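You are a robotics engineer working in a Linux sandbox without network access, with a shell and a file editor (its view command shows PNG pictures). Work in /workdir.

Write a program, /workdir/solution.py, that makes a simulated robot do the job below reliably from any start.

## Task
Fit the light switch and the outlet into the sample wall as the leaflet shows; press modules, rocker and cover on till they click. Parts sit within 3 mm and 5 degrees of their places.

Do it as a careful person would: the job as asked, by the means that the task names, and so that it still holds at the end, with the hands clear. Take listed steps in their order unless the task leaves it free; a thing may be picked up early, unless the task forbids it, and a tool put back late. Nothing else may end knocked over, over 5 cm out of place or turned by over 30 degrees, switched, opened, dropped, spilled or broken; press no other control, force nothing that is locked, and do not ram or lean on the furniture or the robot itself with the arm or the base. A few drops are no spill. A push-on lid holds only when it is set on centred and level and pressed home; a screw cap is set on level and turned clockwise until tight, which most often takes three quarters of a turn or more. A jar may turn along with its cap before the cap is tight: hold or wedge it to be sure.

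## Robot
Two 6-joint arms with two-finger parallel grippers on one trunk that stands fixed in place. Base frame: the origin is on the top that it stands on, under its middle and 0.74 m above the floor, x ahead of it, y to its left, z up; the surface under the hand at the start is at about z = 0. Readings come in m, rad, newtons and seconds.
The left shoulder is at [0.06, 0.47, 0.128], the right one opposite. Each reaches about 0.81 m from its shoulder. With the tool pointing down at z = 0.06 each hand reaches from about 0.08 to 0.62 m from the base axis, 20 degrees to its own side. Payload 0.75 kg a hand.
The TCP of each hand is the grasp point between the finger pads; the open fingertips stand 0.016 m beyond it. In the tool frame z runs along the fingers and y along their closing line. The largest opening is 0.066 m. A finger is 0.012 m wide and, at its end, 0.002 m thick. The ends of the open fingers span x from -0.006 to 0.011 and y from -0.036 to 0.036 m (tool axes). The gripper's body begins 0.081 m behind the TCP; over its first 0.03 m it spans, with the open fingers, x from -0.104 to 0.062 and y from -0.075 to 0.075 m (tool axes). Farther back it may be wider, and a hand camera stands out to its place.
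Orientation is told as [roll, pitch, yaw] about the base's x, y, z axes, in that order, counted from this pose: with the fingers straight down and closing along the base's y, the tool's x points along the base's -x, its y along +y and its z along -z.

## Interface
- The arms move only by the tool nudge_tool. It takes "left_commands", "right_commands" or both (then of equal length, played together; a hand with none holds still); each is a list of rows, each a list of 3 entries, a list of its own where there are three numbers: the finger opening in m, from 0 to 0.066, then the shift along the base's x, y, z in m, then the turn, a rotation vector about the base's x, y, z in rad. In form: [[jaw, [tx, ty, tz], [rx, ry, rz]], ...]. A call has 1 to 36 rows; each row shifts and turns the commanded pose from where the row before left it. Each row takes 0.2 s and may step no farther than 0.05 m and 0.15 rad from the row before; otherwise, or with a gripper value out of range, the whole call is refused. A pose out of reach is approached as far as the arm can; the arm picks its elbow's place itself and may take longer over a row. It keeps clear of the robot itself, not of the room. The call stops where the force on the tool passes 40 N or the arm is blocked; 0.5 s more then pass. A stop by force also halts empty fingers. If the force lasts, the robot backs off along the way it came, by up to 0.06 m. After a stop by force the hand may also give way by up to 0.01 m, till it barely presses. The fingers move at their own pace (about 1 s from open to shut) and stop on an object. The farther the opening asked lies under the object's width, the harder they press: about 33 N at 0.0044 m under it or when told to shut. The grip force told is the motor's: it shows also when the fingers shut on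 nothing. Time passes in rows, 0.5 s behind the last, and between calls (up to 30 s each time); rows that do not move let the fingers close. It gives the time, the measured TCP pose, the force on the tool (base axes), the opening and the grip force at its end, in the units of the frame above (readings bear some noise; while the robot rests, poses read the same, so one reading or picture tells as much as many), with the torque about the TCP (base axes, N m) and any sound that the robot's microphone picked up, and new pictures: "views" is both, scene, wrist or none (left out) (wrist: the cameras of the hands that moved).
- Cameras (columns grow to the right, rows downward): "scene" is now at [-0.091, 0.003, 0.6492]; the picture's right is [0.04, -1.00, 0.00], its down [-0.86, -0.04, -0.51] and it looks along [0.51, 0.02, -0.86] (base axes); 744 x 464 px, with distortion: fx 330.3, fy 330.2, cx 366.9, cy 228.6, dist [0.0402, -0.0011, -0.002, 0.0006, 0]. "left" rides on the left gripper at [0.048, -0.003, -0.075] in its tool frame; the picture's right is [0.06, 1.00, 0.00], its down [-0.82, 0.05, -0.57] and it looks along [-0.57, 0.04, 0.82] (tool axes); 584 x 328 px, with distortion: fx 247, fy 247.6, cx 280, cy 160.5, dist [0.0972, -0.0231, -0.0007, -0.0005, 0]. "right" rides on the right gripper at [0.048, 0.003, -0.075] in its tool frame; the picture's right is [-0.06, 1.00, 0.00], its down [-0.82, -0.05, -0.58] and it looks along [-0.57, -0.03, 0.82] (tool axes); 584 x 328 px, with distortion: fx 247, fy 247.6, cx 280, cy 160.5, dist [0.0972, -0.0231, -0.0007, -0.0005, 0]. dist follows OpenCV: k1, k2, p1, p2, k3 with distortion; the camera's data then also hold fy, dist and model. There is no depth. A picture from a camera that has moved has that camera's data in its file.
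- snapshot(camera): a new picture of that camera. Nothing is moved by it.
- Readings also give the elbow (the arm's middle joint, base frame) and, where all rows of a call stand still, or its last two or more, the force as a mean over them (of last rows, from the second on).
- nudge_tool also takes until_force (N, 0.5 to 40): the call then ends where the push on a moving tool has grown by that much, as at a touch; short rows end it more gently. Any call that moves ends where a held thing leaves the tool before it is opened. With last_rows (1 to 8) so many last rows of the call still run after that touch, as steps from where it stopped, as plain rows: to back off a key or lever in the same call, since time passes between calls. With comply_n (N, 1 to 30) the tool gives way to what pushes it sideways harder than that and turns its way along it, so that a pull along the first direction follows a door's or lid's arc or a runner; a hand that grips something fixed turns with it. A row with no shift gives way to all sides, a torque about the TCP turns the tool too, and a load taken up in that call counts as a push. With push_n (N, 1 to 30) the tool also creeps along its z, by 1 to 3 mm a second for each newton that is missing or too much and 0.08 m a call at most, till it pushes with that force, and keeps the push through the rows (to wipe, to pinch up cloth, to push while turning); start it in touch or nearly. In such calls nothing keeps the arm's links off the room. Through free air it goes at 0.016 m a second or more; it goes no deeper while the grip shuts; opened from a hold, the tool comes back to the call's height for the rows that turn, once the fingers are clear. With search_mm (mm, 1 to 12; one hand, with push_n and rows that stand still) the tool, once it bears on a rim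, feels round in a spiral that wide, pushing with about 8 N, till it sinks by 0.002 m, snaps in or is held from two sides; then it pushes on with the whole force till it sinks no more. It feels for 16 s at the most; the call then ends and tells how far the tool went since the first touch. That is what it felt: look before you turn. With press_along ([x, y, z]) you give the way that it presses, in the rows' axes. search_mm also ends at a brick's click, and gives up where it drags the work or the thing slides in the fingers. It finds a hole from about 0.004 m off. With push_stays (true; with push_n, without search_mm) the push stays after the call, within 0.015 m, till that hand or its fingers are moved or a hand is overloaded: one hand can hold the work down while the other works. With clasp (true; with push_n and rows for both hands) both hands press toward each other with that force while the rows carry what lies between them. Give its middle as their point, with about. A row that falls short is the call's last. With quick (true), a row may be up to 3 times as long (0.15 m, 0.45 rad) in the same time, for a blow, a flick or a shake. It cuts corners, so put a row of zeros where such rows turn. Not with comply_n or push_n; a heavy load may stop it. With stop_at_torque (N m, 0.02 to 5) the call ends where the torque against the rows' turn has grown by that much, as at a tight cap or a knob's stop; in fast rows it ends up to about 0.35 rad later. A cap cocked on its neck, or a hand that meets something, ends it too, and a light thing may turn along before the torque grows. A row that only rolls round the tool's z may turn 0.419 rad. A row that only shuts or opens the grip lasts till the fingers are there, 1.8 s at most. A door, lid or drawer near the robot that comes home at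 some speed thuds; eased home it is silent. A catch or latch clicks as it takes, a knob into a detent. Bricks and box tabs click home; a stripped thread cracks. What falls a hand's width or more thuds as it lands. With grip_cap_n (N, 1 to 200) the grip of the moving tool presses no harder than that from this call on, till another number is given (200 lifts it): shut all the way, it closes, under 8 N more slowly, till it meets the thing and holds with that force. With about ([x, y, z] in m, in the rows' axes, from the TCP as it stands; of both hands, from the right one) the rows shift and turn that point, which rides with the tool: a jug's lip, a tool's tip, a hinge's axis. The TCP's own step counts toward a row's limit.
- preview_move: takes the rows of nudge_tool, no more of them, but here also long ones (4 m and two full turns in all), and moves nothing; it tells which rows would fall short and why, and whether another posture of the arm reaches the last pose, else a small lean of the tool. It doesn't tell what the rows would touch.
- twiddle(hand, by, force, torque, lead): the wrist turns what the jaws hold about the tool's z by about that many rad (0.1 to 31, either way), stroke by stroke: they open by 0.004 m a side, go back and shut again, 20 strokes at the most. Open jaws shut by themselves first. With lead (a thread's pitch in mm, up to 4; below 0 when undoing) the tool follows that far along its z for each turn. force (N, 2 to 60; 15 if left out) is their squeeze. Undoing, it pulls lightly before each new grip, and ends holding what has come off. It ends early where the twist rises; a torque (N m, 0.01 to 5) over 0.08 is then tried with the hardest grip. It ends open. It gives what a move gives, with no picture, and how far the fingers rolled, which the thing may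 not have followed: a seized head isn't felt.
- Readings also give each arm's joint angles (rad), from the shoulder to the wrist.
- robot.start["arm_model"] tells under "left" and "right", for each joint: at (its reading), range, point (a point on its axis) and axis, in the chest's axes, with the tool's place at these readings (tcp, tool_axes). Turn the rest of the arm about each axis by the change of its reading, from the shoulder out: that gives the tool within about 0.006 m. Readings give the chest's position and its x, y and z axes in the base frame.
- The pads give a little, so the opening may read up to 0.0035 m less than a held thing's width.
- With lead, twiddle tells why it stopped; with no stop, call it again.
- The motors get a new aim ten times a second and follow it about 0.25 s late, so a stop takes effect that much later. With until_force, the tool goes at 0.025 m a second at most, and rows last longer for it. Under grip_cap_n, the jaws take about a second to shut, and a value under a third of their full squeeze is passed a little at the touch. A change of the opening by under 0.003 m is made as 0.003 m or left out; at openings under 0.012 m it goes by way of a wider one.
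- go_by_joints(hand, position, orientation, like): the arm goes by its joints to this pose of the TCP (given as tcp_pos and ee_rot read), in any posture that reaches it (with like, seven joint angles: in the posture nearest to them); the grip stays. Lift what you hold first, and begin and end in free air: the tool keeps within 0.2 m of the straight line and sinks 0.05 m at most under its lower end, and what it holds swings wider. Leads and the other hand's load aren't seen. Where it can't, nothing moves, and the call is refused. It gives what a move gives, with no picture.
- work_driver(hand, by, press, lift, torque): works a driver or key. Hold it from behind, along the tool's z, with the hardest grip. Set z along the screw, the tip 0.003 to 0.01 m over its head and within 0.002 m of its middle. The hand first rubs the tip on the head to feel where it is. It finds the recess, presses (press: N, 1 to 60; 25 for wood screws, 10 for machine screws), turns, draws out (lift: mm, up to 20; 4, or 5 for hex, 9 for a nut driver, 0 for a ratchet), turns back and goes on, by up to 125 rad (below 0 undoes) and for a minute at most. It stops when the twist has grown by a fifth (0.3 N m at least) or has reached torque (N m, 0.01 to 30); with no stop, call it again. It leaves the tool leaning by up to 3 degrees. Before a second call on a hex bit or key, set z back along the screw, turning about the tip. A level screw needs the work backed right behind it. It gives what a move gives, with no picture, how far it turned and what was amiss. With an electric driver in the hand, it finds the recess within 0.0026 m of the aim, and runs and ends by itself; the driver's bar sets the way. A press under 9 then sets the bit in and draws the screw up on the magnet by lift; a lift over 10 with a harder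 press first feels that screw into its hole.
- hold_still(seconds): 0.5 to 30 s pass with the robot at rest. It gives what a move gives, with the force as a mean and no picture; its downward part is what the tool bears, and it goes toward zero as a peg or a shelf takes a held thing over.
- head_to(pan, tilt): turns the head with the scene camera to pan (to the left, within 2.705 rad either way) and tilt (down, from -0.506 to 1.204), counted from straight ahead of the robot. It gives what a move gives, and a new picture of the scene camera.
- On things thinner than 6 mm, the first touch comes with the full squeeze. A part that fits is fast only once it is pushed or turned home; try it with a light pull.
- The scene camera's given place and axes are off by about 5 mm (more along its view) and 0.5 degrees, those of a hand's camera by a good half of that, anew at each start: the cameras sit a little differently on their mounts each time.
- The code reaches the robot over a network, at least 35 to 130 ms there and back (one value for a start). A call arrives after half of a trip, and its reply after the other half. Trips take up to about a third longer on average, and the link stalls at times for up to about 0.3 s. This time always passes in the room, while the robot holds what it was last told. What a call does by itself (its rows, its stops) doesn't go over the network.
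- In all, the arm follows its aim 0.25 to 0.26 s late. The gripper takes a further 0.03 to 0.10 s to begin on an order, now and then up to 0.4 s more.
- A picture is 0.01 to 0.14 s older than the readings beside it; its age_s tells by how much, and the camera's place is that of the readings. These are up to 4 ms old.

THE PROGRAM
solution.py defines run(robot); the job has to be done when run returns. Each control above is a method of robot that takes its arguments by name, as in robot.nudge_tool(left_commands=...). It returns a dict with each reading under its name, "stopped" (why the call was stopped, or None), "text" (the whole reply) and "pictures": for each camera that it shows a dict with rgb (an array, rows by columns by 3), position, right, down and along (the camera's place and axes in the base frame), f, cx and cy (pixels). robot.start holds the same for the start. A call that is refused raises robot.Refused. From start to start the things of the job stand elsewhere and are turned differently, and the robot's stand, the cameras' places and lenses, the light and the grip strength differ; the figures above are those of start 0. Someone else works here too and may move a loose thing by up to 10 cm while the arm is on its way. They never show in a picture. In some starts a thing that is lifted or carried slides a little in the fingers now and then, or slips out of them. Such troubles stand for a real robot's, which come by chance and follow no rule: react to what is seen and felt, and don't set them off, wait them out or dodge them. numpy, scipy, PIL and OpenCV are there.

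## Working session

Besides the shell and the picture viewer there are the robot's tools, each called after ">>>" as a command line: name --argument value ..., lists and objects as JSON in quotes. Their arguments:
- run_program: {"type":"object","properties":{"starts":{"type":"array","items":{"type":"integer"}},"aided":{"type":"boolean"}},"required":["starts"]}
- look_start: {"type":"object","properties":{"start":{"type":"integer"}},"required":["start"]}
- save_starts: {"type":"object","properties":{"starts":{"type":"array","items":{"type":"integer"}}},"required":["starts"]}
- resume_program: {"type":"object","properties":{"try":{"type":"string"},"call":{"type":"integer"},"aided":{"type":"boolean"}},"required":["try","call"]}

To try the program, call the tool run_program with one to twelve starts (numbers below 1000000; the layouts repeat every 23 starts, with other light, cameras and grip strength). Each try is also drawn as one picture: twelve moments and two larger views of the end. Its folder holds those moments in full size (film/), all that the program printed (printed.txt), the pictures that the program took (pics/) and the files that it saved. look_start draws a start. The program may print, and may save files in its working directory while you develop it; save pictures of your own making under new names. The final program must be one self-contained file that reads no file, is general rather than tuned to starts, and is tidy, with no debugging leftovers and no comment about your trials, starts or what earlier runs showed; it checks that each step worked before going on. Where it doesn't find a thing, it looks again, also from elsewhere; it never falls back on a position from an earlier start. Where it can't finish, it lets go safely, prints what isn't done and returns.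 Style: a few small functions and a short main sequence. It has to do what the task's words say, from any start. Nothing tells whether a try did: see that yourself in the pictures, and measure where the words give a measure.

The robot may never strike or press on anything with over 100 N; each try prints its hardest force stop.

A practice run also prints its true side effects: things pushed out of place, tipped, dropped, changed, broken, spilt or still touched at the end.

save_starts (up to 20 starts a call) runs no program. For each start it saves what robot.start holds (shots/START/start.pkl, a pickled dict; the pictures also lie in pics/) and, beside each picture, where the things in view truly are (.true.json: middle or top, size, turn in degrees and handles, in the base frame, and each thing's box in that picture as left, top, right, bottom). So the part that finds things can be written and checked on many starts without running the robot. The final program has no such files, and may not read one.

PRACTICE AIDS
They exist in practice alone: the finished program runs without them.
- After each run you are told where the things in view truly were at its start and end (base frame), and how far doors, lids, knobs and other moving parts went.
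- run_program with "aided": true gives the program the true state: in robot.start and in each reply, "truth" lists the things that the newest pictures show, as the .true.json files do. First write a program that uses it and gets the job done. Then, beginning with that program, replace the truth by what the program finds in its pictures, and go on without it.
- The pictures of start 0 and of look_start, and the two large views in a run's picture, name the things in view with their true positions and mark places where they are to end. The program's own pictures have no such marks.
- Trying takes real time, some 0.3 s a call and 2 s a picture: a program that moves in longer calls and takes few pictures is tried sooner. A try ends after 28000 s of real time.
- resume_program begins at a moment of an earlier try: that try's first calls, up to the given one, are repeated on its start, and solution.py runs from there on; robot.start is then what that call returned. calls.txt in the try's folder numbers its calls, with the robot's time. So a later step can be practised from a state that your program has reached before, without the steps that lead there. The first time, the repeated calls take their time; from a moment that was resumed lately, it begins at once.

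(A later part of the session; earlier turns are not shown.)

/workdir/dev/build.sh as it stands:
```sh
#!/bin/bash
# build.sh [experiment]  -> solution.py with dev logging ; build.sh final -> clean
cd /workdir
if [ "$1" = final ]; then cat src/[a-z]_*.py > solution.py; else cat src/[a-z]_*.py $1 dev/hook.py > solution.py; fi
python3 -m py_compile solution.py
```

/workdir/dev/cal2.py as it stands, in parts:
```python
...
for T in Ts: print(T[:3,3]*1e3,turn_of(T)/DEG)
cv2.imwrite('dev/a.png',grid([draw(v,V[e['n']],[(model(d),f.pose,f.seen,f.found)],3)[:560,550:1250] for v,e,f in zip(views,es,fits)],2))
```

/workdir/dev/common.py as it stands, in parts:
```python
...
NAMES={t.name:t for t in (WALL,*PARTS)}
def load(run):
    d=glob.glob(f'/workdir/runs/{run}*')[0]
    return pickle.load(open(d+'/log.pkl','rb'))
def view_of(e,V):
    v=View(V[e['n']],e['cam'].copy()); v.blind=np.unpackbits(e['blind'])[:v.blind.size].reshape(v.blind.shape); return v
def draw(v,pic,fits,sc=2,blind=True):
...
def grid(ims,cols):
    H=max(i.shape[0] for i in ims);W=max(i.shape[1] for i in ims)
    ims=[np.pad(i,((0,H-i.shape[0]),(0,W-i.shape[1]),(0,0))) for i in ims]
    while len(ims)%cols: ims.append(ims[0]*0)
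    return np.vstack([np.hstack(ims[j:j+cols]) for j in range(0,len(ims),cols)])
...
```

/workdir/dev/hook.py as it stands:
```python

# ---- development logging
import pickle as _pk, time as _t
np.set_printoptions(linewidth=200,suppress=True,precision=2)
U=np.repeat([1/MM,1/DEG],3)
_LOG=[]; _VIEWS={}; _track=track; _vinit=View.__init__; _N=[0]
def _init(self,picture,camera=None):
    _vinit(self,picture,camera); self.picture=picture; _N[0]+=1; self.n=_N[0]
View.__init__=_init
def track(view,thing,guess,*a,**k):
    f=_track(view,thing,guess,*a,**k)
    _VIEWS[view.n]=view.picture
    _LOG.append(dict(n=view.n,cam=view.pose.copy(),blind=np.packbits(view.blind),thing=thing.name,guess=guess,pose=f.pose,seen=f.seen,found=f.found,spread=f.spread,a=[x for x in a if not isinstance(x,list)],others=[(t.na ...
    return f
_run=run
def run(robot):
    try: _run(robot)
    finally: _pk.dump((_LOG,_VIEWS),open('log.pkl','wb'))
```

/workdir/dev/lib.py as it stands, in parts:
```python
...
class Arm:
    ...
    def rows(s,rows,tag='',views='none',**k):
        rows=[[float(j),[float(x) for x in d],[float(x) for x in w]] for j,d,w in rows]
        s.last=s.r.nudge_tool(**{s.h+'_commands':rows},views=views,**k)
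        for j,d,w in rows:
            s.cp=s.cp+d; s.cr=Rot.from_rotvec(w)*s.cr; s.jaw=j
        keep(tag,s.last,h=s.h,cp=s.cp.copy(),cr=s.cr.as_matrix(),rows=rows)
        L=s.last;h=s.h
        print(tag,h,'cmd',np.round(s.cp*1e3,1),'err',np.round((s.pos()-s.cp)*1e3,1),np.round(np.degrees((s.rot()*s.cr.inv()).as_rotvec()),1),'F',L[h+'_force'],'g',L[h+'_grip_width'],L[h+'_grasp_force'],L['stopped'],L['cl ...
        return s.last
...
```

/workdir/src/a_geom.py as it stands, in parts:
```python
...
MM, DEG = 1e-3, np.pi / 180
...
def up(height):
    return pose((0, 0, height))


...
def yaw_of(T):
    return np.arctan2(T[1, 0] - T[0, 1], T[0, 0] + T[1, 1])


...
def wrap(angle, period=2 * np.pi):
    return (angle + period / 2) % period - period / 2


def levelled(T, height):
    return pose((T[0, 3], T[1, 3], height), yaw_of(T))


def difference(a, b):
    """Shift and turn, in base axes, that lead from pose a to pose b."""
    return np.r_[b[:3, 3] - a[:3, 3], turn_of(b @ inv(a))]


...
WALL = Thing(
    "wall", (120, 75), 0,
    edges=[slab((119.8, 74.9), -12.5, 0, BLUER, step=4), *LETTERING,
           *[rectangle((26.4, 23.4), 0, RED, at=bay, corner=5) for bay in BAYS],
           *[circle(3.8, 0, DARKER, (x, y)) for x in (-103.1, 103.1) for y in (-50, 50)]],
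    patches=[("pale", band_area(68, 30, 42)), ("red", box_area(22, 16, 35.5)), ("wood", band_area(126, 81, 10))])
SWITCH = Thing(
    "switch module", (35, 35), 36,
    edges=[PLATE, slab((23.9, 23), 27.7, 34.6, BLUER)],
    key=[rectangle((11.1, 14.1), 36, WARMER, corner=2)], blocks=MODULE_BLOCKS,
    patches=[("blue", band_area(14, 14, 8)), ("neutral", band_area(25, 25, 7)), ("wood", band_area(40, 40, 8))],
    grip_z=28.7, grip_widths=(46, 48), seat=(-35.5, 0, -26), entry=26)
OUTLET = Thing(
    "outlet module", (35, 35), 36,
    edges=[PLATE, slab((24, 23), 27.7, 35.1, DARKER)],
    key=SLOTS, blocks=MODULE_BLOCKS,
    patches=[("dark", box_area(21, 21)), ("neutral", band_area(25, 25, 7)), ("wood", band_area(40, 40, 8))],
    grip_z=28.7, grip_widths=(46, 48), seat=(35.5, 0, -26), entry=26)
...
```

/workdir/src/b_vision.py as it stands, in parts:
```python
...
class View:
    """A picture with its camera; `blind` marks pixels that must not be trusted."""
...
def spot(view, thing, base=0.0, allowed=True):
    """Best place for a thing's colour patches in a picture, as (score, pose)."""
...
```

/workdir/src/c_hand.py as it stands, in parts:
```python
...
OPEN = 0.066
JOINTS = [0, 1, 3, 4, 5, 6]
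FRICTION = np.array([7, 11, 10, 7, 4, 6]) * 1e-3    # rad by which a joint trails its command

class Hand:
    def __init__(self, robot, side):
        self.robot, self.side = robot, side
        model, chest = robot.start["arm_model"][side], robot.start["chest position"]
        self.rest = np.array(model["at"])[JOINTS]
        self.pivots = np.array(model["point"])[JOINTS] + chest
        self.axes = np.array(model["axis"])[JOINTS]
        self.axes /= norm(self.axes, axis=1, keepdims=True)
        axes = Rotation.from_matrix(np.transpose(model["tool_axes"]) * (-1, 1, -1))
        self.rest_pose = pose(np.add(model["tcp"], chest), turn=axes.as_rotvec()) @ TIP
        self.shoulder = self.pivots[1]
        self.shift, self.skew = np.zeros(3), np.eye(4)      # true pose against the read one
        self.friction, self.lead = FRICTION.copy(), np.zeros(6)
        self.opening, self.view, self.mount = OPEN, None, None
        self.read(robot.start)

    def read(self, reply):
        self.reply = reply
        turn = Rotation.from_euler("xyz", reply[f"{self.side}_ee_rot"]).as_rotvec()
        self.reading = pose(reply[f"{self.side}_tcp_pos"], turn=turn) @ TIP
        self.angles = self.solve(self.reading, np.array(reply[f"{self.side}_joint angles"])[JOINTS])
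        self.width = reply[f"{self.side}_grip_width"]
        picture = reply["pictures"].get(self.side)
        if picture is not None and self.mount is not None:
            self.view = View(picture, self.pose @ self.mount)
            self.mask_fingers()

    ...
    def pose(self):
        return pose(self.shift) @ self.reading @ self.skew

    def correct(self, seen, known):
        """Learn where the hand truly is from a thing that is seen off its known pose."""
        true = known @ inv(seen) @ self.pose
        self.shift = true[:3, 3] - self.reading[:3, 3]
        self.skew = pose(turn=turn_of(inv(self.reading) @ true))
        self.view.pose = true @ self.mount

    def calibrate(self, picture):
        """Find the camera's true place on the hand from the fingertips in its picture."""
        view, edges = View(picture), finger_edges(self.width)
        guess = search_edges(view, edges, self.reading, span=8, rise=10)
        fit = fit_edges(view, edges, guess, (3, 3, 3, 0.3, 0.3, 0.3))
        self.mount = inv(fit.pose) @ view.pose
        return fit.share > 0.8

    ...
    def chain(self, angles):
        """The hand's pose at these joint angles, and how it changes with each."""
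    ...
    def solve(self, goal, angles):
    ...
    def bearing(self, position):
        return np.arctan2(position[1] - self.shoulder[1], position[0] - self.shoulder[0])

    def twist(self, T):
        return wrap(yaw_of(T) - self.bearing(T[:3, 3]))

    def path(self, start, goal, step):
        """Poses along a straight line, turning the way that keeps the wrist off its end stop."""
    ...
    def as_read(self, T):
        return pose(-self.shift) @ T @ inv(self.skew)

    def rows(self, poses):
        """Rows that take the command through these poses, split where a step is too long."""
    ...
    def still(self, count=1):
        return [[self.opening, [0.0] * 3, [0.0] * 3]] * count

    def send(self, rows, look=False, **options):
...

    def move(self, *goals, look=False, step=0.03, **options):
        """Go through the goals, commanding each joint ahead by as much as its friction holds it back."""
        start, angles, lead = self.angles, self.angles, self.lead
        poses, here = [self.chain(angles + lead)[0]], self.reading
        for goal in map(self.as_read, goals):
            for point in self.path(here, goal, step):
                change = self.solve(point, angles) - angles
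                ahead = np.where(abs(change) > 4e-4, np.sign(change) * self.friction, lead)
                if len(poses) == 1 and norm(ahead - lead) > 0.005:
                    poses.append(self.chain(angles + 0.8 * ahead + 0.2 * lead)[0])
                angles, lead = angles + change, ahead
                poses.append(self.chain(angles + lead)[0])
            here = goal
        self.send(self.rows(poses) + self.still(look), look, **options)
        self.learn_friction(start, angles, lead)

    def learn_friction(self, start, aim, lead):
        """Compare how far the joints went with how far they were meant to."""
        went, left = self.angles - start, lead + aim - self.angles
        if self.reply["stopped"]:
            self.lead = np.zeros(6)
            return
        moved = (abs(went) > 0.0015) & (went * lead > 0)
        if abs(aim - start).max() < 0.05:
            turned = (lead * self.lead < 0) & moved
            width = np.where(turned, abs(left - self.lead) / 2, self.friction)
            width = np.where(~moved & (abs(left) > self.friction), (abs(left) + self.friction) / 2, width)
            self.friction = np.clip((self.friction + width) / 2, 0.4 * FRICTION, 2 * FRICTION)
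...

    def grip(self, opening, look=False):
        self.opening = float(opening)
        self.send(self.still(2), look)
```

```bash
cd /workdir && cat runs/008*/printed.txt
```

```text
fast [0. 0. 0.] [-0.77 -2.13  2.19 -0.17 -0.11 -0.23] [  3.69   2.56 -11.5   -0.2    5.34  -0.35] 1.0
fast [0. 0. 0.] [-1.53 -0.84 -1.69  0.17  0.11 -0.23] [ 3.54  3.2   0.52  0.2  -0.12 -0.47] 1.0
fast [0. 0. 0.] [-1.2  -1.68  0.6   0.    0.   -0.23] [ 3.91  3.41 -7.53  0.    4.11 -0.12] 1.1
fast [0. 0. 3.] [-1.9  -2.39  3.3  -0.06  0.   -0.29] [  5.67   3.52 -16.7    0.51  12.33   0.57] 1.0
fast [0. 0. 0.] [-2.1  -2.55  0.9   0.06 -0.   -0.4 ] [  6.65   5.4  -11.75  -0.51   7.21  -0.38] 1.0
fast [ 0.  0. -3.] [-2.1  -2.55 -3.   -0.   -0.   -0.63] [ 6.46  5.17  1.62 -0.04 -6.82 -4.49] 1.1
fast [0. 0. 0.] [-2.53 -1.9  -2.39  0.23  0.11 -0.52] [ 6.68  5.78 -1.34 -0.34 -0.   -2.3 ] 1.0
fast [0. 0. 0.] [-2.86 -1.38 -2.88  0.29  0.23 -0.52] [ 6.21  5.02  1.57  0.87 -0.28 -2.82] 1.1
slow [0. 0. 0.] [-2.63 -1.7  -2.79  0.23  0.11 -0.52] [ 6.65  4.95  1.36 -0.34 -1.86 -2.32] 2.2
slow [0. 0. 0.] [-2.53 -1.99 -2.59  0.23  0.11 -0.63] [ 6.79  6.15 -1.26 -0.36 -0.46 -4.19] 2.3
slow [0. 0. 0.] [-2.53 -2.12 -2.39  0.12  0.11 -0.63] [ 6.48  5.09 -0.23  0.65 -2.15 -4.53] 2.2
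slow [0. 0. 3.] [-1.57 -3.4   4.29 -0.17 -0.11 -0.63] [  6.46   5.34 -23.    -0.23  14.03  -4.64] 2.2
slow [0. 0. 0.] [-2.76 -1.79 -2.88  0.23  0.23 -0.63] [ 6.24  5.92  0.12  1.35 -0.59 -4.8 ] 2.3
slow [ 0.  0. -3.] [-2.4  -2.45 -4.1  -0.   -0.   -0.63] [  6.89   4.4    6.54  -0.04 -10.97  -4.03] 2.2
slow [0. 0. 0.] [-2.93 -1.79 -2.19  0.23  0.11 -0.63] [ 7.3   4.6  -0.08 -0.36 -0.08 -3.68] 2.2
slow [0. 0. 0.] [-2.73 -2.42 -1.29  0.12  0.11 -0.63] [ 7.14  5.59 -4.71  0.66  1.83 -3.89] 2.3
still [0. 0. 0.] [-2.73 -2.42 -1.39  0.12  0.11 -0.63] [ 7.14  5.6  -4.4   0.66  1.51 -3.89] 0.8
still [0. 0. 0.] [-2.73 -2.29 -1.49  0.23  0.11 -0.63] [ 7.46  6.65 -5.75 -0.35  3.53 -3.55] 0.9
still [0. 0. 0.] [-2.83 -2.29 -1.59  0.23  0.11 -0.63] [ 7.64  6.46 -5.11 -0.35  3.08 -3.37] 0.8
step [ 0.  0. -1.] [-2.63 -2.72 -1.79  0.12  0.11 -0.63] [ 7.27  6.9  -5.18  0.66  0.99 -3.76] 0.9
step [ 0.  0. -2.] [-2.3  -2.96 -2.3  -0.    0.   -0.57] [ 7.22  6.07 -2.17 -0.03 -3.92 -2.75] 0.9
step [ 0.  0. -3.] [-2.73 -2.52 -4.39  0.12  0.11 -0.63] [ 7.24  6.39  4.33  0.66 -8.   -3.73] 0.8
step [ 0.  0. -4.] [-2.4  -2.65 -5.3  -0.   -0.   -0.63] [  7.1    5.3    9.08  -0.04 -14.41  -3.8 ] 0.8
step [ 0.  0. -5.] [-2.3  -2.85 -5.5  -0.   -0.   -0.63] [  7.12   6.23   8.25  -0.04 -14.5   -3.77] 0.9
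step [ 0.  0. -6.] [-2.3  -2.85 -5.7  -0.   -0.   -0.63] [  7.12   6.26   8.85  -0.04 -15.14  -3.77] 0.8
step [ 0.  0. -7.] [-2.6  -2.55 -7.6  -0.   -0.   -0.63] [  7.35   5.01  17.23  -0.04 -22.26  -3.49] 0.9
step [ 0.  0. -8.] [-2.3  -3.18 -8.6  -0.11  0.   -0.63] [  7.01   6.51  18.11   0.98 -26.37  -3.86] 0.8
step [ 0.   0.  -6.5] [-2.93 -2.52 -9.49  0.12  0.11 -0.63] [  7.6    7.    20.35   0.66 -24.64  -3.26] 0.9
step [ 0.  0. -5.] [-3.23 -2.   -9.49  0.17  0.11 -0.63] [  7.83   5.38  23.     0.16 -24.79  -3.  ] 0.8
step [ 0.   0.  -3.5] [-3.67 -1.01 -9.28  0.52  0.28 -0.63] [  7.83   6.74  20.19  -0.32 -16.66  -3.04] 0.8
step [ 0.  0. -2.] [-3.9  -0.58 -9.17  0.63  0.39 -0.63] [  7.49   7.12  19.27   0.37 -13.39  -3.45] 0.9
step [ 0.   0.  -0.5] [-4.13 -0.07 -8.46  0.69  0.51 -0.63] [ 6.84  6.35 18.22  1.57 -9.69 -4.2 ] 0.8
step [0. 0. 1.] [-4.03 -0.03 -7.36  0.81  0.51 -0.63] [ 7.08  7.67 12.43  0.55 -3.5  -3.96] 0.8
step [0.  0.  2.5] [-3.6  -0.58 -3.77  0.63  0.39 -0.63] [ 6.95  6.69  1.97  0.36  4.35 -4.11] 0.9
step [0. 0. 4.] [-4.03 -0.35 -2.86  0.75  0.51 -0.63] [ 7.18  7.25 -1.92  1.07 10.41 -3.96] 0.8
step [0.  0.  5.5] [-3.9  -0.55 -0.76  0.75  0.39 -0.63] [ 7.91  7.06 -8.61 -0.63 16.28 -3.21] 0.8
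step [0. 0. 7.] [-3.5  -0.68  0.93  0.63  0.39 -0.63] [  6.88   6.64 -13.63   0.36  19.99  -4.29] 0.9
step [0.  0.  8.5] [-3.4  -0.98  1.63  0.63  0.39 -0.63] [  7.01   7.84 -17.91   0.36  23.07  -4.18] 0.8
step [ 0.  0. 10.] [-3.19 -1.21  3.53  0.52  0.34 -0.63] [  6.79   7.   -22.91   0.52  26.68  -4.42] 1.0
step [ 0.   0.  11.5] [-3.4  -0.67  3.73  0.69  0.39 -0.57] [  6.9    7.34 -24.08  -0.12  30.61  -3.34] 0.8
step [ 0.  0. 13.] [-3.63 -0.33  3.84  0.81  0.51 -0.63] [  6.67   8.09 -25.6    0.55  34.1   -4.61] 0.9
still [ 0.  0. 13.] [-3.53 -0.43  4.04  0.81  0.51 -0.63] [  6.6    8.64 -27.15   0.54  35.11  -4.69] 0.8
still [ 0.  0. 13.] [-3.53 -0.47  4.14  0.69  0.51 -0.63] [  6.18   7.23 -25.23   1.55  32.87  -5.1 ] 0.8
still [ 0.  0. 13.] [-3.53 -0.47  4.24  0.69  0.51 -0.63] [  6.18   7.22 -25.55   1.55  33.2   -5.1 ] 0.9
```

```bash
cd /workdir
python3 - <<'EOF'
p='/workdir/src/c_hand.py'; s=open(p).read()
a=s.index('    def move(self'); b=s.index('    def grip(')
s=s[:a]+'''    def move(self, *goals, look=False, step=0.03, **options):
        """Go through the goals, commanding each joint ahead by as much as its friction holds it back."""
        angles, lead = self.angles, self.lead
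        poses, here = [self.chain(angles + lead)[0]], self.reading
        for goal in map(self.as_read, goals):
            for point in self.path(here, goal, step):
                change = self.solve(point, angles) - angles
                ahead = np.where(abs(change) > 0.003, np.sign(change) * FRICTION, lead)
                if len(poses) == 1 and norm(ahead - lead) > 0.005:
                    poses.append(self.chain(angles + 0.8 * ahead + 0.2 * lead)[0])
                angles, lead = angles + change, ahead
                poses.append(self.chain(angles + lead)[0])
            here = goal
        self.send(self.rows(poses) + self.still(look), look, **options)
        self.lead = np.clip(angles + lead - self.angles, -FRICTION, FRICTION)

    def trim(self, goal, point, look=False):
        """Take out a last millimetre or two at a point of the hand with the wrist, which sticks least."""
        T, slopes = self.chain(self.angles)
        error = difference(self.reading @ pose(point), self.as_read(goal) @ pose(point))
        slopes[:3] += np.cross(slopes[3:].T, T[:3, :3] @ point).T
        change = np.r_[0, 0, 0, np.linalg.solve(slopes[[0, 1, 5], 3:], error[[0, 1, 5]])]
        aim = self.angles + change + np.where(abs(change) > 0.001, 0.8 * np.sign(change) * FRICTION, self.lead)
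        self.send(self.rows([self.chain(a)[0] for a in (self.angles + self.lead, aim)]) + self.still(look), look)
        self.lead = np.clip(aim - self.angles, -FRICTION, FRICTION)

'''+s[b:]
s=s.replace("FRICTION = np.array([7, 11, 10, 7, 4, 6]) * 1e-3 ","FRICTION = np.array([4, 9, 5, 2.5, 2.5, 3]) * 1e-3 ")
s=s.replace("self.friction, self.lead = FRICTION.copy(), np.zeros(6)","self.lead = np.zeros(6)                             # command ahead of the joints")
open(p,'w').write(s)
EOF
cat > dev/exp3.py <<'EOF'

def inspect(h,part,guess,span=0):
    f=track(h.view,part,guess,(6,6,6,2,2,5),span=span)
    return f
def keyed(h,part,f):
    fs=[f,track(h.view,part,f.pose@pose(yaw=np.pi/2))]
    sc=[x.found[part.key].sum()/max(x.seen[part.key].sum(),5) for x in fs]
    print(' key',np.round(sc,2),[round(x.share,2) for x in fs])
    return fs[int(np.argmax(sc))]
def pick(h,part,T,axis):
    for n in range(3):
        h.move(levelled(h.pose,0.13),pose((*T[:2,3],0.13)),pose((*T[:2,3],part.top*MM+0.06)),look=True)
        s,T=spot(h.view,part); f=inspect(h,part,T,10); print(part.name,'spot',round(s,2),T[:3,3],round(f.share,2))
        if f.share>0.6 and norm(f.pose[:2,3]-h.pose[:2,3])<0.03: break
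    if part.key.any(): f=keyed(h,part,f)
    T=levelled(f.pose,0)
    k=min((k for k in range(4) if k%2==axis),key=lambda k:abs(h.twist(T@pose(yaw=k*np.pi/2))))
    G=pose((0,0,part.grip_z*MM),k*np.pi/2); w=part.grip_widths[k%2]*MM
    h.opening=min(OPEN,w+0.014)
    for z in (part.top-part.grip_z+8,)*2+(0,0,0):
        h.move(T@G@up(z*MM),look=True); f=inspect(h,part,T,8 if z else 0); T=levelled(f.pose,0); h.correct(f.pose,T)
        e=difference(h.pose,T@G@up(z*MM)); print(' pick',z,e*U,round(f.share,2))
        if z==0 and abs(e[2])<0.001: break
    held=inv(h.pose)@T; h.grip(0); print(' width',h.width,h.reply[h.side+'_grasp_force'])
    held[1,3]=0; held=pose(held[:3,3],-k*np.pi/2)
    h.move(up(0.025)@h.pose,look=True); f=track(h.view,part,h.pose@held,(2,1,2,2,2,2)); new=inv(h.pose)@f.pose
    print(' held',difference(held,new)*U,new[:3,3]*1e3,round(f.share,2),f.spread*U,h.reply[h.side+'_force'])
    return new
def align(h,part,held,W,fitted):
    S=W@pose(np.array(part.seat)*MM)
    S=min((S,S@pose(yaw=np.pi)),key=lambda S:abs(wrap(yaw_of(S@inv(held))-0.2*h.bearing(S[:3,3]))))
    goal=lambda gap:S@up((part.entry+gap)*MM)@inv(held)
    h.move(levelled(h.pose,goal(20)[2,3]),goal(20),look=True)
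    for it in range(7):
        f=track(h.view,WALL,W,(10,10,10,3,3,5),others=[(part,h.pose@held)]+fitted,span=14 if it==0 else 0); h.correct(f.pose,W)
        g=track(h.view,part,h.pose@held,(1,1,1,1,1,1))
        e=difference(h.pose@held,S@up((part.entry+3)*MM)); print(' align',e*U,round(f.share,2),f.spread*U,'held',difference(held,inv(h.pose)@g.pose)*U,round(g.share,2))
        if abs(e[2])>0.002 or norm(e[:2])>0.0025 or norm(e[3:5])>1*DEG: h.move(goal(3),look=True,step=0.006)
        elif norm(e[:2])>0.0004 or abs(e[5])>0.3*DEG: h.trim(goal(3),held[:3,3],look=True)
        else: break
    return S
def report(h,part,held,W,S,fitted,tag):
    f=track(h.view,WALL,W,others=[(part,h.pose@held)]+fitted); h.correct(f.pose,W); g=track(h.view,part,h.pose@held,(1,1,1,1,1,1))
    print(' ',tag,difference(S,h.pose@held)*U,difference(S,g.pose)*U,round(f.share,2),round(g.share,2),h.reply[h.side+'_force'],h.reply['stopped'],h.reply['clock'])
def run(robot):
    hands={s:Hand(robot,s) for s in ('left','right')}
    for s,h in hands.items():
        h.calibrate(robot.start['pictures'][s]); h.move(pose((0.3,0.4 if s=='left' else -0.4,0.24)))
    r=robot.head_to(pan=0,tilt=1.1); v=View(r['pictures']['scene'])
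    W=track(v,WALL,spot(v,WALL,0.05)[1],(8,8,1,.3,.3,3)).pose; W=levelled(W,0.05); print('wall',W[:3,3]*1e3,yaw_of(W)/DEG)
    fitted=[]
    for part,s in ((SWITCH,'left'),(OUTLET,'right')):
        h=hands[s]; held=pick(h,part,spot(v,part)[1],1 if part is SWITCH else 0)
        S=align(h,part,held,W,fitted)
        h.move(up(-0.009)@h.pose,look=True,step=0.003); report(h,part,held,W,S,fitted,'down')
        h.send(h.still(10),look=True,push_n=25,search_mm=4); print(h.reply['text']); print([k for k in h.reply]); report(h,part,held,W,S,fitted,'search')
        h.opening=0.06; h.send(h.still(2)); h.lead*=0; h.move(up(0.05)@h.pose,look=True); print(' after',h.reply[h.side+'_force'],h.pose[:3,3])
        f=track(h.view,WALL,W,others=[(part,S)]+fitted); h.correct(f.pose,W); g=track(h.view,part,S); print(' seat',difference(S,g.pose)*U,g.share)
        fitted.append((part,S)); h.move(up(0.04)@h.pose,pose((0.3,0.4 if s=='left' else -0.4,0.24)))
EOF
dev/build.sh dev/exp3.py
```

```text
(no output)
```

>>> run_program --starts '[8]'

```text
start 8: the program ran to its end; ended at 92 s after 39 calls; force stops 0; side effects: none; picture: runs/009_start8/film.png
truly, at the start (base frame, m): double frame middle [0.216, 0.288, 0.005], turned 93.0 degrees; switch module middle [0.434, 0.293, 0.018], turned 51.0 degrees; outlet module middle [0.335, -0.198, 0.018], turned -173.0 degrees; switch rocker middle [0.099, -0.134, 0.005], turned 28.0 degrees; outlet cover middle [0.204, -0.326, 0.01], turned -110.0 degrees; switch and outlet leaflet middle [0.553, -0.02, 0.133], turned -82.0 degrees
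truly, at the end (base frame, m): double frame middle [0.216, 0.288, 0.005], turned 93.0 degrees; switch module middle [0.3, 0.086, 0.044], turned 90.0 degrees; outlet module middle [0.3, 0.014, 0.045], turned -90.0 degrees; switch rocker middle [0.099, -0.134, 0.005], turned 28.0 degrees; outlet cover middle [0.204, -0.326, 0.01], turned -110.0 degrees; new cartridge middle [0.25, -0.54, 0.032], turned -90.0 degrees
0.08] held [ 0.36  0.04 -0.2  -0.03 -0.34  0.23] 0.52
 align [ 0.16  0.59  6.94  0.47 -0.02  0.23] 0.9 [0.15 0.13 0.12 0.16 0.06 0.09] held [ 0.3   0.04 -0.15 -0.02 -0.25  0.22] 0.51
 align [ 1.8   2.14  3.81  0.94 -0.33  0.11] 0.94 [0.15 0.12 0.12 0.17 0.06 0.09] held [ 0.37  0.03 -0.2  -0.02 -0.37  0.21] 0.51
 align [ 0.07 -3.4  -3.31 -0.75  0.2   0.01] 0.91 [0.14 0.13 0.13 0.19 0.06 0.09] held [ 0.31  0.08 -0.17  0.04 -0.27  0.22] 0.52
 align [ 0.22 -1.16 -2.5  -0.27  0.16 -0.18] 0.91 [0.15 0.14 0.13 0.19 0.06 0.09] held [ 0.31  0.05 -0.14  0.   -0.31  0.17] 0.51
 align [ 1.59 -0.85 -1.91 -0.21 -0.07 -0.15] 0.95 [0.14 0.12 0.12 0.17 0.06 0.08] held [ 0.36  0.04 -0.21 -0.01 -0.32  0.23] 0.52
  down [-0.5  -0.73 23.86  0.   -0.13  0.19] [-0.55 -0.4  23.68  0.32 -0.12  0.4 ] 0.91 0.52 [5.5, 12.2, 1.1] None 66.2
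clock: 85.7
left_tcp_pos: [0.3021, 0.3863, 0.2763]
left_ee_rot: [-0.035, 0.021, 0.032]
left_force: [1.0, -0.5, -0.2]
left_mean force: [0.54, -0.35, -0.12]
left_moment: [0.03, -0.02, -0.02]
left_grip_width: 0.0601
left_grasp_force: 0.1
left_joint angles: [0.302, -0.323, 0.0, 1.745, 0.04, 1.73, 0.339]
left_elbow: [0.0229, 0.4811, 0.431]
right_tcp_pos: [0.2946, 0.0221, 0.0725]
right_ee_rot: [-0.067, -0.065, 1.506]
right_force: [-1.9, -7.4, 10.7]
right_mean force: [-1.13, -0.91, 9.29]
right_moment: [-0.13, 0.35, 0.48]
right_grip_width: 0.0452
right_grasp_force: 24.3
right_joint angles: [1.14, 0.672, 0.0, 1.08, -0.042, 1.307, -0.356]
right_elbow: [0.157, -0.2581, 0.3259]
right joints allow a turn about the tool's z of: [3.316, -2.618]
the right tool went since the first touch: [-0.0008, -0.0009, 0.0001]
chest position: [-0.0, -0.0, 0.1281]
chest axes: [[1.0, 0.0, 0.0001], [0.0, 1.0, 0.0], [-0.0001, 0.0, 1.0]]
head pan, tilt: [0.0, 1.1]
['stopped', 'text', 'clock', 'left_tcp_pos', 'left_ee_rot', 'left_force', 'left_mean force', 'left_moment', 'left_grip_width', 'left_grasp_force', 'left_joint angles', 'left_elbow', 'right_tcp_pos', 'right_ee_rot', 'right_force', 'right_mean force', 'right_moment', 'right_grip_width', 'right_grasp_force', 'right_joint angles', 'right_elbow', "right joints allow a turn about the tool's z of", 'the right tool went since the first touch', 'chest position', 'chest axes', 'head pan, tilt', 'pictures']
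  search [ 0.83  0.78  1.74  2.37 -1.69  0.28] [ 0.69  0.4   1.22  1.47 -1.38  0.12] 0.85 0.51 [-1.9, -7.4, 10.7] None 85.7
 after [-2.0, -3.8, -4.0] [0.3  0.02 0.08]
 seat [-0.06 -0.01  1.04  0.39 -0.03  0.69] 0.5347826086956522
```

```bash
cd /workdir && cat runs/009*/printed.txt
```

```text
wall [301.41  61.52  50.  ] -89.85888398599363
switch module spot 0.65 [0.43 0.29 0.  ] 0.91
 key [0.9 0.1] [np.float64(0.91), np.float64(0.56)]
 pick 15.3 [ 3.88  1.35  3.76 -0.79  0.73 -0.17] 0.94
 pick 15.3 [ 3.61 -0.99  4.16 -0.04 -0.93  0.19] 0.96
 pick 0 [-2.92 -0.45 -0.29 -0.26 -0.06  0.2 ] 0.93
 width 0.0472 24.9
 held [0.28 0.05 1.03 0.11 0.06 0.31] [ -1.7    0.05 -27.96] 0.95 [0.07 0.05 0.12 0.22 0.29 0.15] [-0.5, -0.7, -5.8]
 align [ -6.61 -13.32 -14.73  -0.97   2.66   2.48] 1.0 [0.13 0.14 0.12 0.37 0.15 0.21] held [ 0.16 -0.13 -0.21 -0.21 -0.17 -0.03] 0.67
 align [-1.97  0.64  3.48 -0.21  0.13 -0.41] 1.0 [0.37 0.11 0.15 0.16 0.33 0.2 ] held [ 0.   -0.09 -0.24 -0.13  0.11 -0.06] 0.58
 align [-0.02 -0.02  3.27 -0.41 -0.35 -0.51] 1.0 [0.41 0.12 0.17 0.17 0.37 0.21] held [-0.02 -0.05 -0.25 -0.07  0.12 -0.08] 0.58
 align [-0.49  0.08  3.08 -0.4  -0.21 -0.37] 1.0 [0.4  0.12 0.16 0.17 0.35 0.21] held [-0.01 -0.09 -0.22 -0.12  0.12 -0.05] 0.58
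 align [-1.4   1.58  0.03  0.21  0.1   0.5 ] 1.0 [0.4  0.12 0.17 0.17 0.36 0.21] held [ 0.03 -0.08 -0.26 -0.12  0.07 -0.05] 0.58
 align [-0.26  0.21 -0.34 -0.02 -0.12  0.12] 1.0 [0.41 0.12 0.17 0.17 0.38 0.21] held [-0.01 -0.09 -0.26 -0.14  0.12 -0.06] 0.58
  down [ 1.5  -1.6  24.36 -0.56 -0.38 -0.15] [ 1.5  -1.72 24.12 -0.73 -0.29 -0.24] 1.0 0.58 [4.6, -7.4, 0.8] None 28.9
clock: 35.6
left_tcp_pos: [0.3038, 0.0861, 0.0731]
left_ee_rot: [0.004, 0.021, 0.037]
left_force: [3.6, -6.6, 5.2]
left_mean force: [-0.56, 2.19, 9.62]
left_moment: [0.63, 0.21, 0.0]
left_grip_width: 0.0472
left_grasp_force: 25.5
left_joint angles: [0.998, 0.419, 0.0, 1.51, 0.017, 1.227, 1.028]
left_elbow: [0.1557, 0.3219, 0.3781]
right_tcp_pos: [0.3034, -0.4022, 0.2561]
right_ee_rot: [0.012, -0.002, -0.002]
right_force: [2.2, 1.0, 0.7]
right_mean force: [1.83, 1.03, 0.61]
right_moment: [-0.05, 0.09, -0.06]
right_grip_width: 0.0661
right_grasp_force: 0.0
right_joint angles: [0.264, -0.351, 0.0, 1.836, 0.01, 1.653, 0.264]
right_elbow: [0.0151, -0.482, 0.4298]
left joints allow a turn about the tool's z of: [4.014, -1.92]
the left tool went since the first touch: [-0.0011, 0.0011, -0.0238]
chest position: [-0.0, -0.0, 0.1281]
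chest axes: [[1.0, 0.0, 0.0001], [0.0, 1.0, 0.0], [-0.0001, 0.0, 1.0]]
head pan, tilt: [0.0, 1.1]
heard: snap
stopped in row 10 (left hand): it sank and bears again, or is held from two sides; the commanded pose is now the measured one
['stopped', 'text', 'clock', 'left_tcp_pos', 'left_ee_rot', 'left_force', 'left_mean force', 'left_moment', 'left_grip_width', 'left_grasp_force', 'left_joint angles', 'left_elbow', 'right_tcp_pos', 'right_ee_rot', 'right_force', 'right_mean force', 'right_moment', 'right_grip_width', 'right_grasp_force', 'right_joint angles', 'right_elbow', "left joints allow a turn about the tool's z of", 'the left tool went since the first touch', 'chest position', 'chest axes', 'head pan, tilt', 'heard', 'stopped in row 10 (left hand)', 'pictures']
  search [ 0.53  0.43  0.49  0.81 -0.71  0.03] [ 0.29  0.37  0.09  0.61 -0.29  0.04] 0.96 0.51 [3.6, -6.6, 5.2] stopped in row 10 (left hand): it sank and bears again, or is held from two sides; the commanded pose is now the measured one 35.6
 after [0.5, 0.3, -4.0] [0.3 0.1 0.1]
 seat [ 0.21 -0.2  -0.34 -0.44 -0.13 -0.1 ] 0.5133928571428571
outlet module spot 0.79 [ 0.34 -0.2   0.  ] 0.98
 key [1.   0.08] [np.float64(0.98), np.float64(0.52)]
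 pick 15.3 [-1.84  1.65  5.29  0.68 -2.11  0.64] 0.95
 pick 15.3 [ 1.51  2.77  4.36  0.43 -0.55 -0.5 ] 0.92
 pick 0 [ 2.36  2.86  0.71  0.06 -0.15  0.1 ] 0.94
 width 0.0452 24.4
 held [-0.21  0.01  0.05  0.13  0.1   0.32] [  2.39   0.01 -27.92] 0.93 [0.07 0.1  0.13 0.37 0.19 0.19] [-0.4, 0.0, -5.4]
 align [ -3.3   -3.68 -11.09  -0.79  -4.23  -3.9 ] 0.89 [0.12 0.12 0.13 0.2  0.07 0.12] held [ 0.23  0.03 -0.09 -0.06 -0.2   0.14] 0.54
 align [-2.05 -1.32  4.61  0.18 -0.14 -0.37] 0.9 [0.14 0.14 0.13 0.2  0.06 0.08] held [ 0.36  0.04 -0.2  -0.03 -0.34  0.23] 0.52
 align [ 0.16  0.59  6.94  0.47 -0.02  0.23] 0.9 [0.15 0.13 0.12 0.16 0.06 0.09] held [ 0.3   0.04 -0.15 -0.02 -0.25  0.22] 0.51
 align [ 1.8   2.14  3.81  0.94 -0.33  0.11] 0.94 [0.15 0.12 0.12 0.17 0.06 0.09] held [ 0.37  0.03 -0.2  -0.02 -0.37  0.21] 0.51
 align [ 0.07 -3.4  -3.31 -0.75  0.2   0.01] 0.91 [0.14 0.13 0.13 0.19 0.06 0.09] held [ 0.31  0.08 -0.17  0.04 -0.27  0.22] 0.52
 align [ 0.22 -1.16 -2.5  -0.27  0.16 -0.18] 0.91 [0.15 0.14 0.13 0.19 0.06 0.09] held [ 0.31  0.05 -0.14  0.   -0.31  0.17] 0.51
 align [ 1.59 -0.85 -1.91 -0.21 -0.07 -0.15] 0.95 [0.14 0.12 0.12 0.17 0.06 0.08] held [ 0.36  0.04 -0.21 -0.01 -0.32  0.23] 0.52
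  down [-0.5  -0.73 23.86  0.   -0.13  0.19] [-0.55 -0.4  23.68  0.32 -0.12  0.4 ] 0.91 0.52 [5.5, 12.2, 1.1] None 66.2
clock: 85.7
left_tcp_pos: [0.3021, 0.3863, 0.2763]
left_ee_rot: [-0.035, 0.021, 0.032]
left_force: [1.0, -0.5, -0.2]
left_mean force: [0.54, -0.35, -0.12]
left_moment: [0.03, -0.02, -0.02]
left_grip_width: 0.0601
left_grasp_force: 0.1
left_joint angles: [0.302, -0.323, 0.0, 1.745, 0.04, 1.73, 0.339]
left_elbow: [0.0229, 0.4811, 0.431]
right_tcp_pos: [0.2946, 0.0221, 0.0725]
right_ee_rot: [-0.067, -0.065, 1.506]
right_force: [-1.9, -7.4, 10.7]
right_mean force: [-1.13, -0.91, 9.29]
right_moment: [-0.13, 0.35, 0.48]
right_grip_width: 0.0452
right_grasp_force: 24.3
right_joint angles: [1.14, 0.672, 0.0, 1.08, -0.042, 1.307, -0.356]
right_elbow: [0.157, -0.2581, 0.3259]
right joints allow a turn about the tool's z of: [3.316, -2.618]
the right tool went since the first touch: [-0.0008, -0.0009, 0.0001]
chest position: [-0.0, -0.0, 0.1281]
chest axes: [[1.0, 0.0, 0.0001], [0.0, 1.0, 0.0], [-0.0001, 0.0, 1.0]]
head pan, tilt: [0.0, 1.1]
['stopped', 'text', 'clock', 'left_tcp_pos', 'left_ee_rot', 'left_force', 'left_mean force', 'left_moment', 'left_grip_width', 'left_grasp_force', 'left_joint angles', 'left_elbow', 'right_tcp_pos', 'right_ee_rot', 'right_force', 'right_mean force', 'right_moment', 'right_grip_width', 'right_grasp_force', 'right_joint angles', 'right_elbow', "right joints allow a turn about the tool's z of", 'the right tool went since the first touch', 'chest position', 'chest axes', 'head pan, tilt', 'pictures']
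  search [ 0.83  0.78  1.74  2.37 -1.69  0.28] [ 0.69  0.4   1.22  1.47 -1.38  0.12] 0.85 0.51 [-1.9, -7.4, 10.7] None 85.7
 after [-2.0, -3.8, -4.0] [0.3  0.02 0.08]
 seat [-0.06 -0.01  1.04  0.39 -0.03  0.69] 0.5347826086956522
```

```bash
cd /workdir && cat > dev/show.py <<'EOF'
# show.py run [view numbers | a:b] -> dev/a.png
from common import *
L,V=load(sys.argv[1]); ns=sorted({e['n'] for e in L})
if len(sys.argv)==2:
    for n in ns: print(n,[(e['thing'][:6],round(e['found'].sum()/max(e['seen'].sum(),30),2)) for e in L if e['n']==n])
    sys.exit()
sel=[]
for a in sys.argv[2:]:
    if ':' in a: lo,hi=map(int,a.split(':')); sel+=[n for n in ns if lo<=n<=hi]
    else: sel.append(int(a))
ims=[]
for n in sel:
    es=[e for e in L if e['n']==n]; last={}
    for e in es:
        if e['thing'] not in last or e['found'].sum()>=last[e['thing']]['found'].sum()*0.9: last[e['thing']]=e
    v=view_of(es[-1],V); fits=[(NAMES[e['thing']].edges,v.pose@inv(e['cam'])@e['pose'],e['seen'],e['found']) for e in last.values() if len(e['seen'])==len(NAMES[e['thing']].edges)]
    sc=float(os.environ.get('SC',1.5))
    im=draw(v,V[n],[] if os.environ.get('RAW') else fits,sc,blind=not os.environ.get('RAW')); cv2.putText(im,str(n),(4,16),0,.6,(0,255,255),1); ims.append(im)
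cv2.imwrite('dev/a.png',grid(ims,int(os.environ.get('COLS',2))))
EOF
python3 dev/show.py 009
```

```text
3 [('wall', np.float64(0.75))]
4 [('switch', np.float64(0.91)), ('switch', np.float64(0.56))]
5 [('switch', np.float64(0.94))]
6 [('switch', np.float64(0.96))]
7 [('switch', np.float64(0.93))]
8 [('switch', np.float64(0.95))]
9 [('wall', np.float64(1.0)), ('switch', np.float64(0.67))]
10 [('wall', np.float64(1.0)), ('switch', np.float64(0.58))]
11 [('wall', np.float64(1.0)), ('switch', np.float64(0.58))]
12 [('wall', np.float64(1.0)), ('switch', np.float64(0.58))]
13 [('wall', np.float64(1.0)), ('switch', np.float64(0.58))]
14 [('wall', np.float64(1.0)), ('switch', np.float64(0.58))]
15 [('wall', np.float64(1.0)), ('switch', np.float64(0.58))]
16 [('wall', np.float64(0.96)), ('switch', np.float64(0.51))]
17 [('wall', np.float64(1.0)), ('switch', np.float64(0.51))]
18 [('outlet', np.float64(0.98)), ('outlet', np.float64(0.52))]
19 [('outlet', np.float64(0.95))]
20 [('outlet', np.float64(0.92))]
21 [('outlet', np.float64(0.94))]
22 [('outlet', np.float64(0.93))]
23 [('wall', np.float64(0.89)), ('outlet', np.float64(0.54))]
24 [('wall', np.float64(0.9)), ('outlet', np.float64(0.52))]
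25 [('wall', np.float64(0.9)), ('outlet', np.float64(0.51))]
26 [('wall', np.float64(0.94)), ('outlet', np.float64(0.51))]
27 [('wall', np.float64(0.91)), ('outlet', np.float64(0.52))]
28 [('wall', np.float64(0.91)), ('outlet', np.float64(0.51))]
29 [('wall', np.float64(0.95)), ('outlet', np.float64(0.52))]
31 [('wall', np.float64(0.91)), ('outlet', np.float64(0.52))]
32 [('wall', np.float64(0.85)), ('outlet', np.float64(0.51))]
33 [('wall', np.float64(0.93)), ('outlet', np.float64(0.53))]
```

```bash
cd /workdir && python3 dev/show.py 009 8 14 16 17 22 29 32 33
```

```text
(no output)
```

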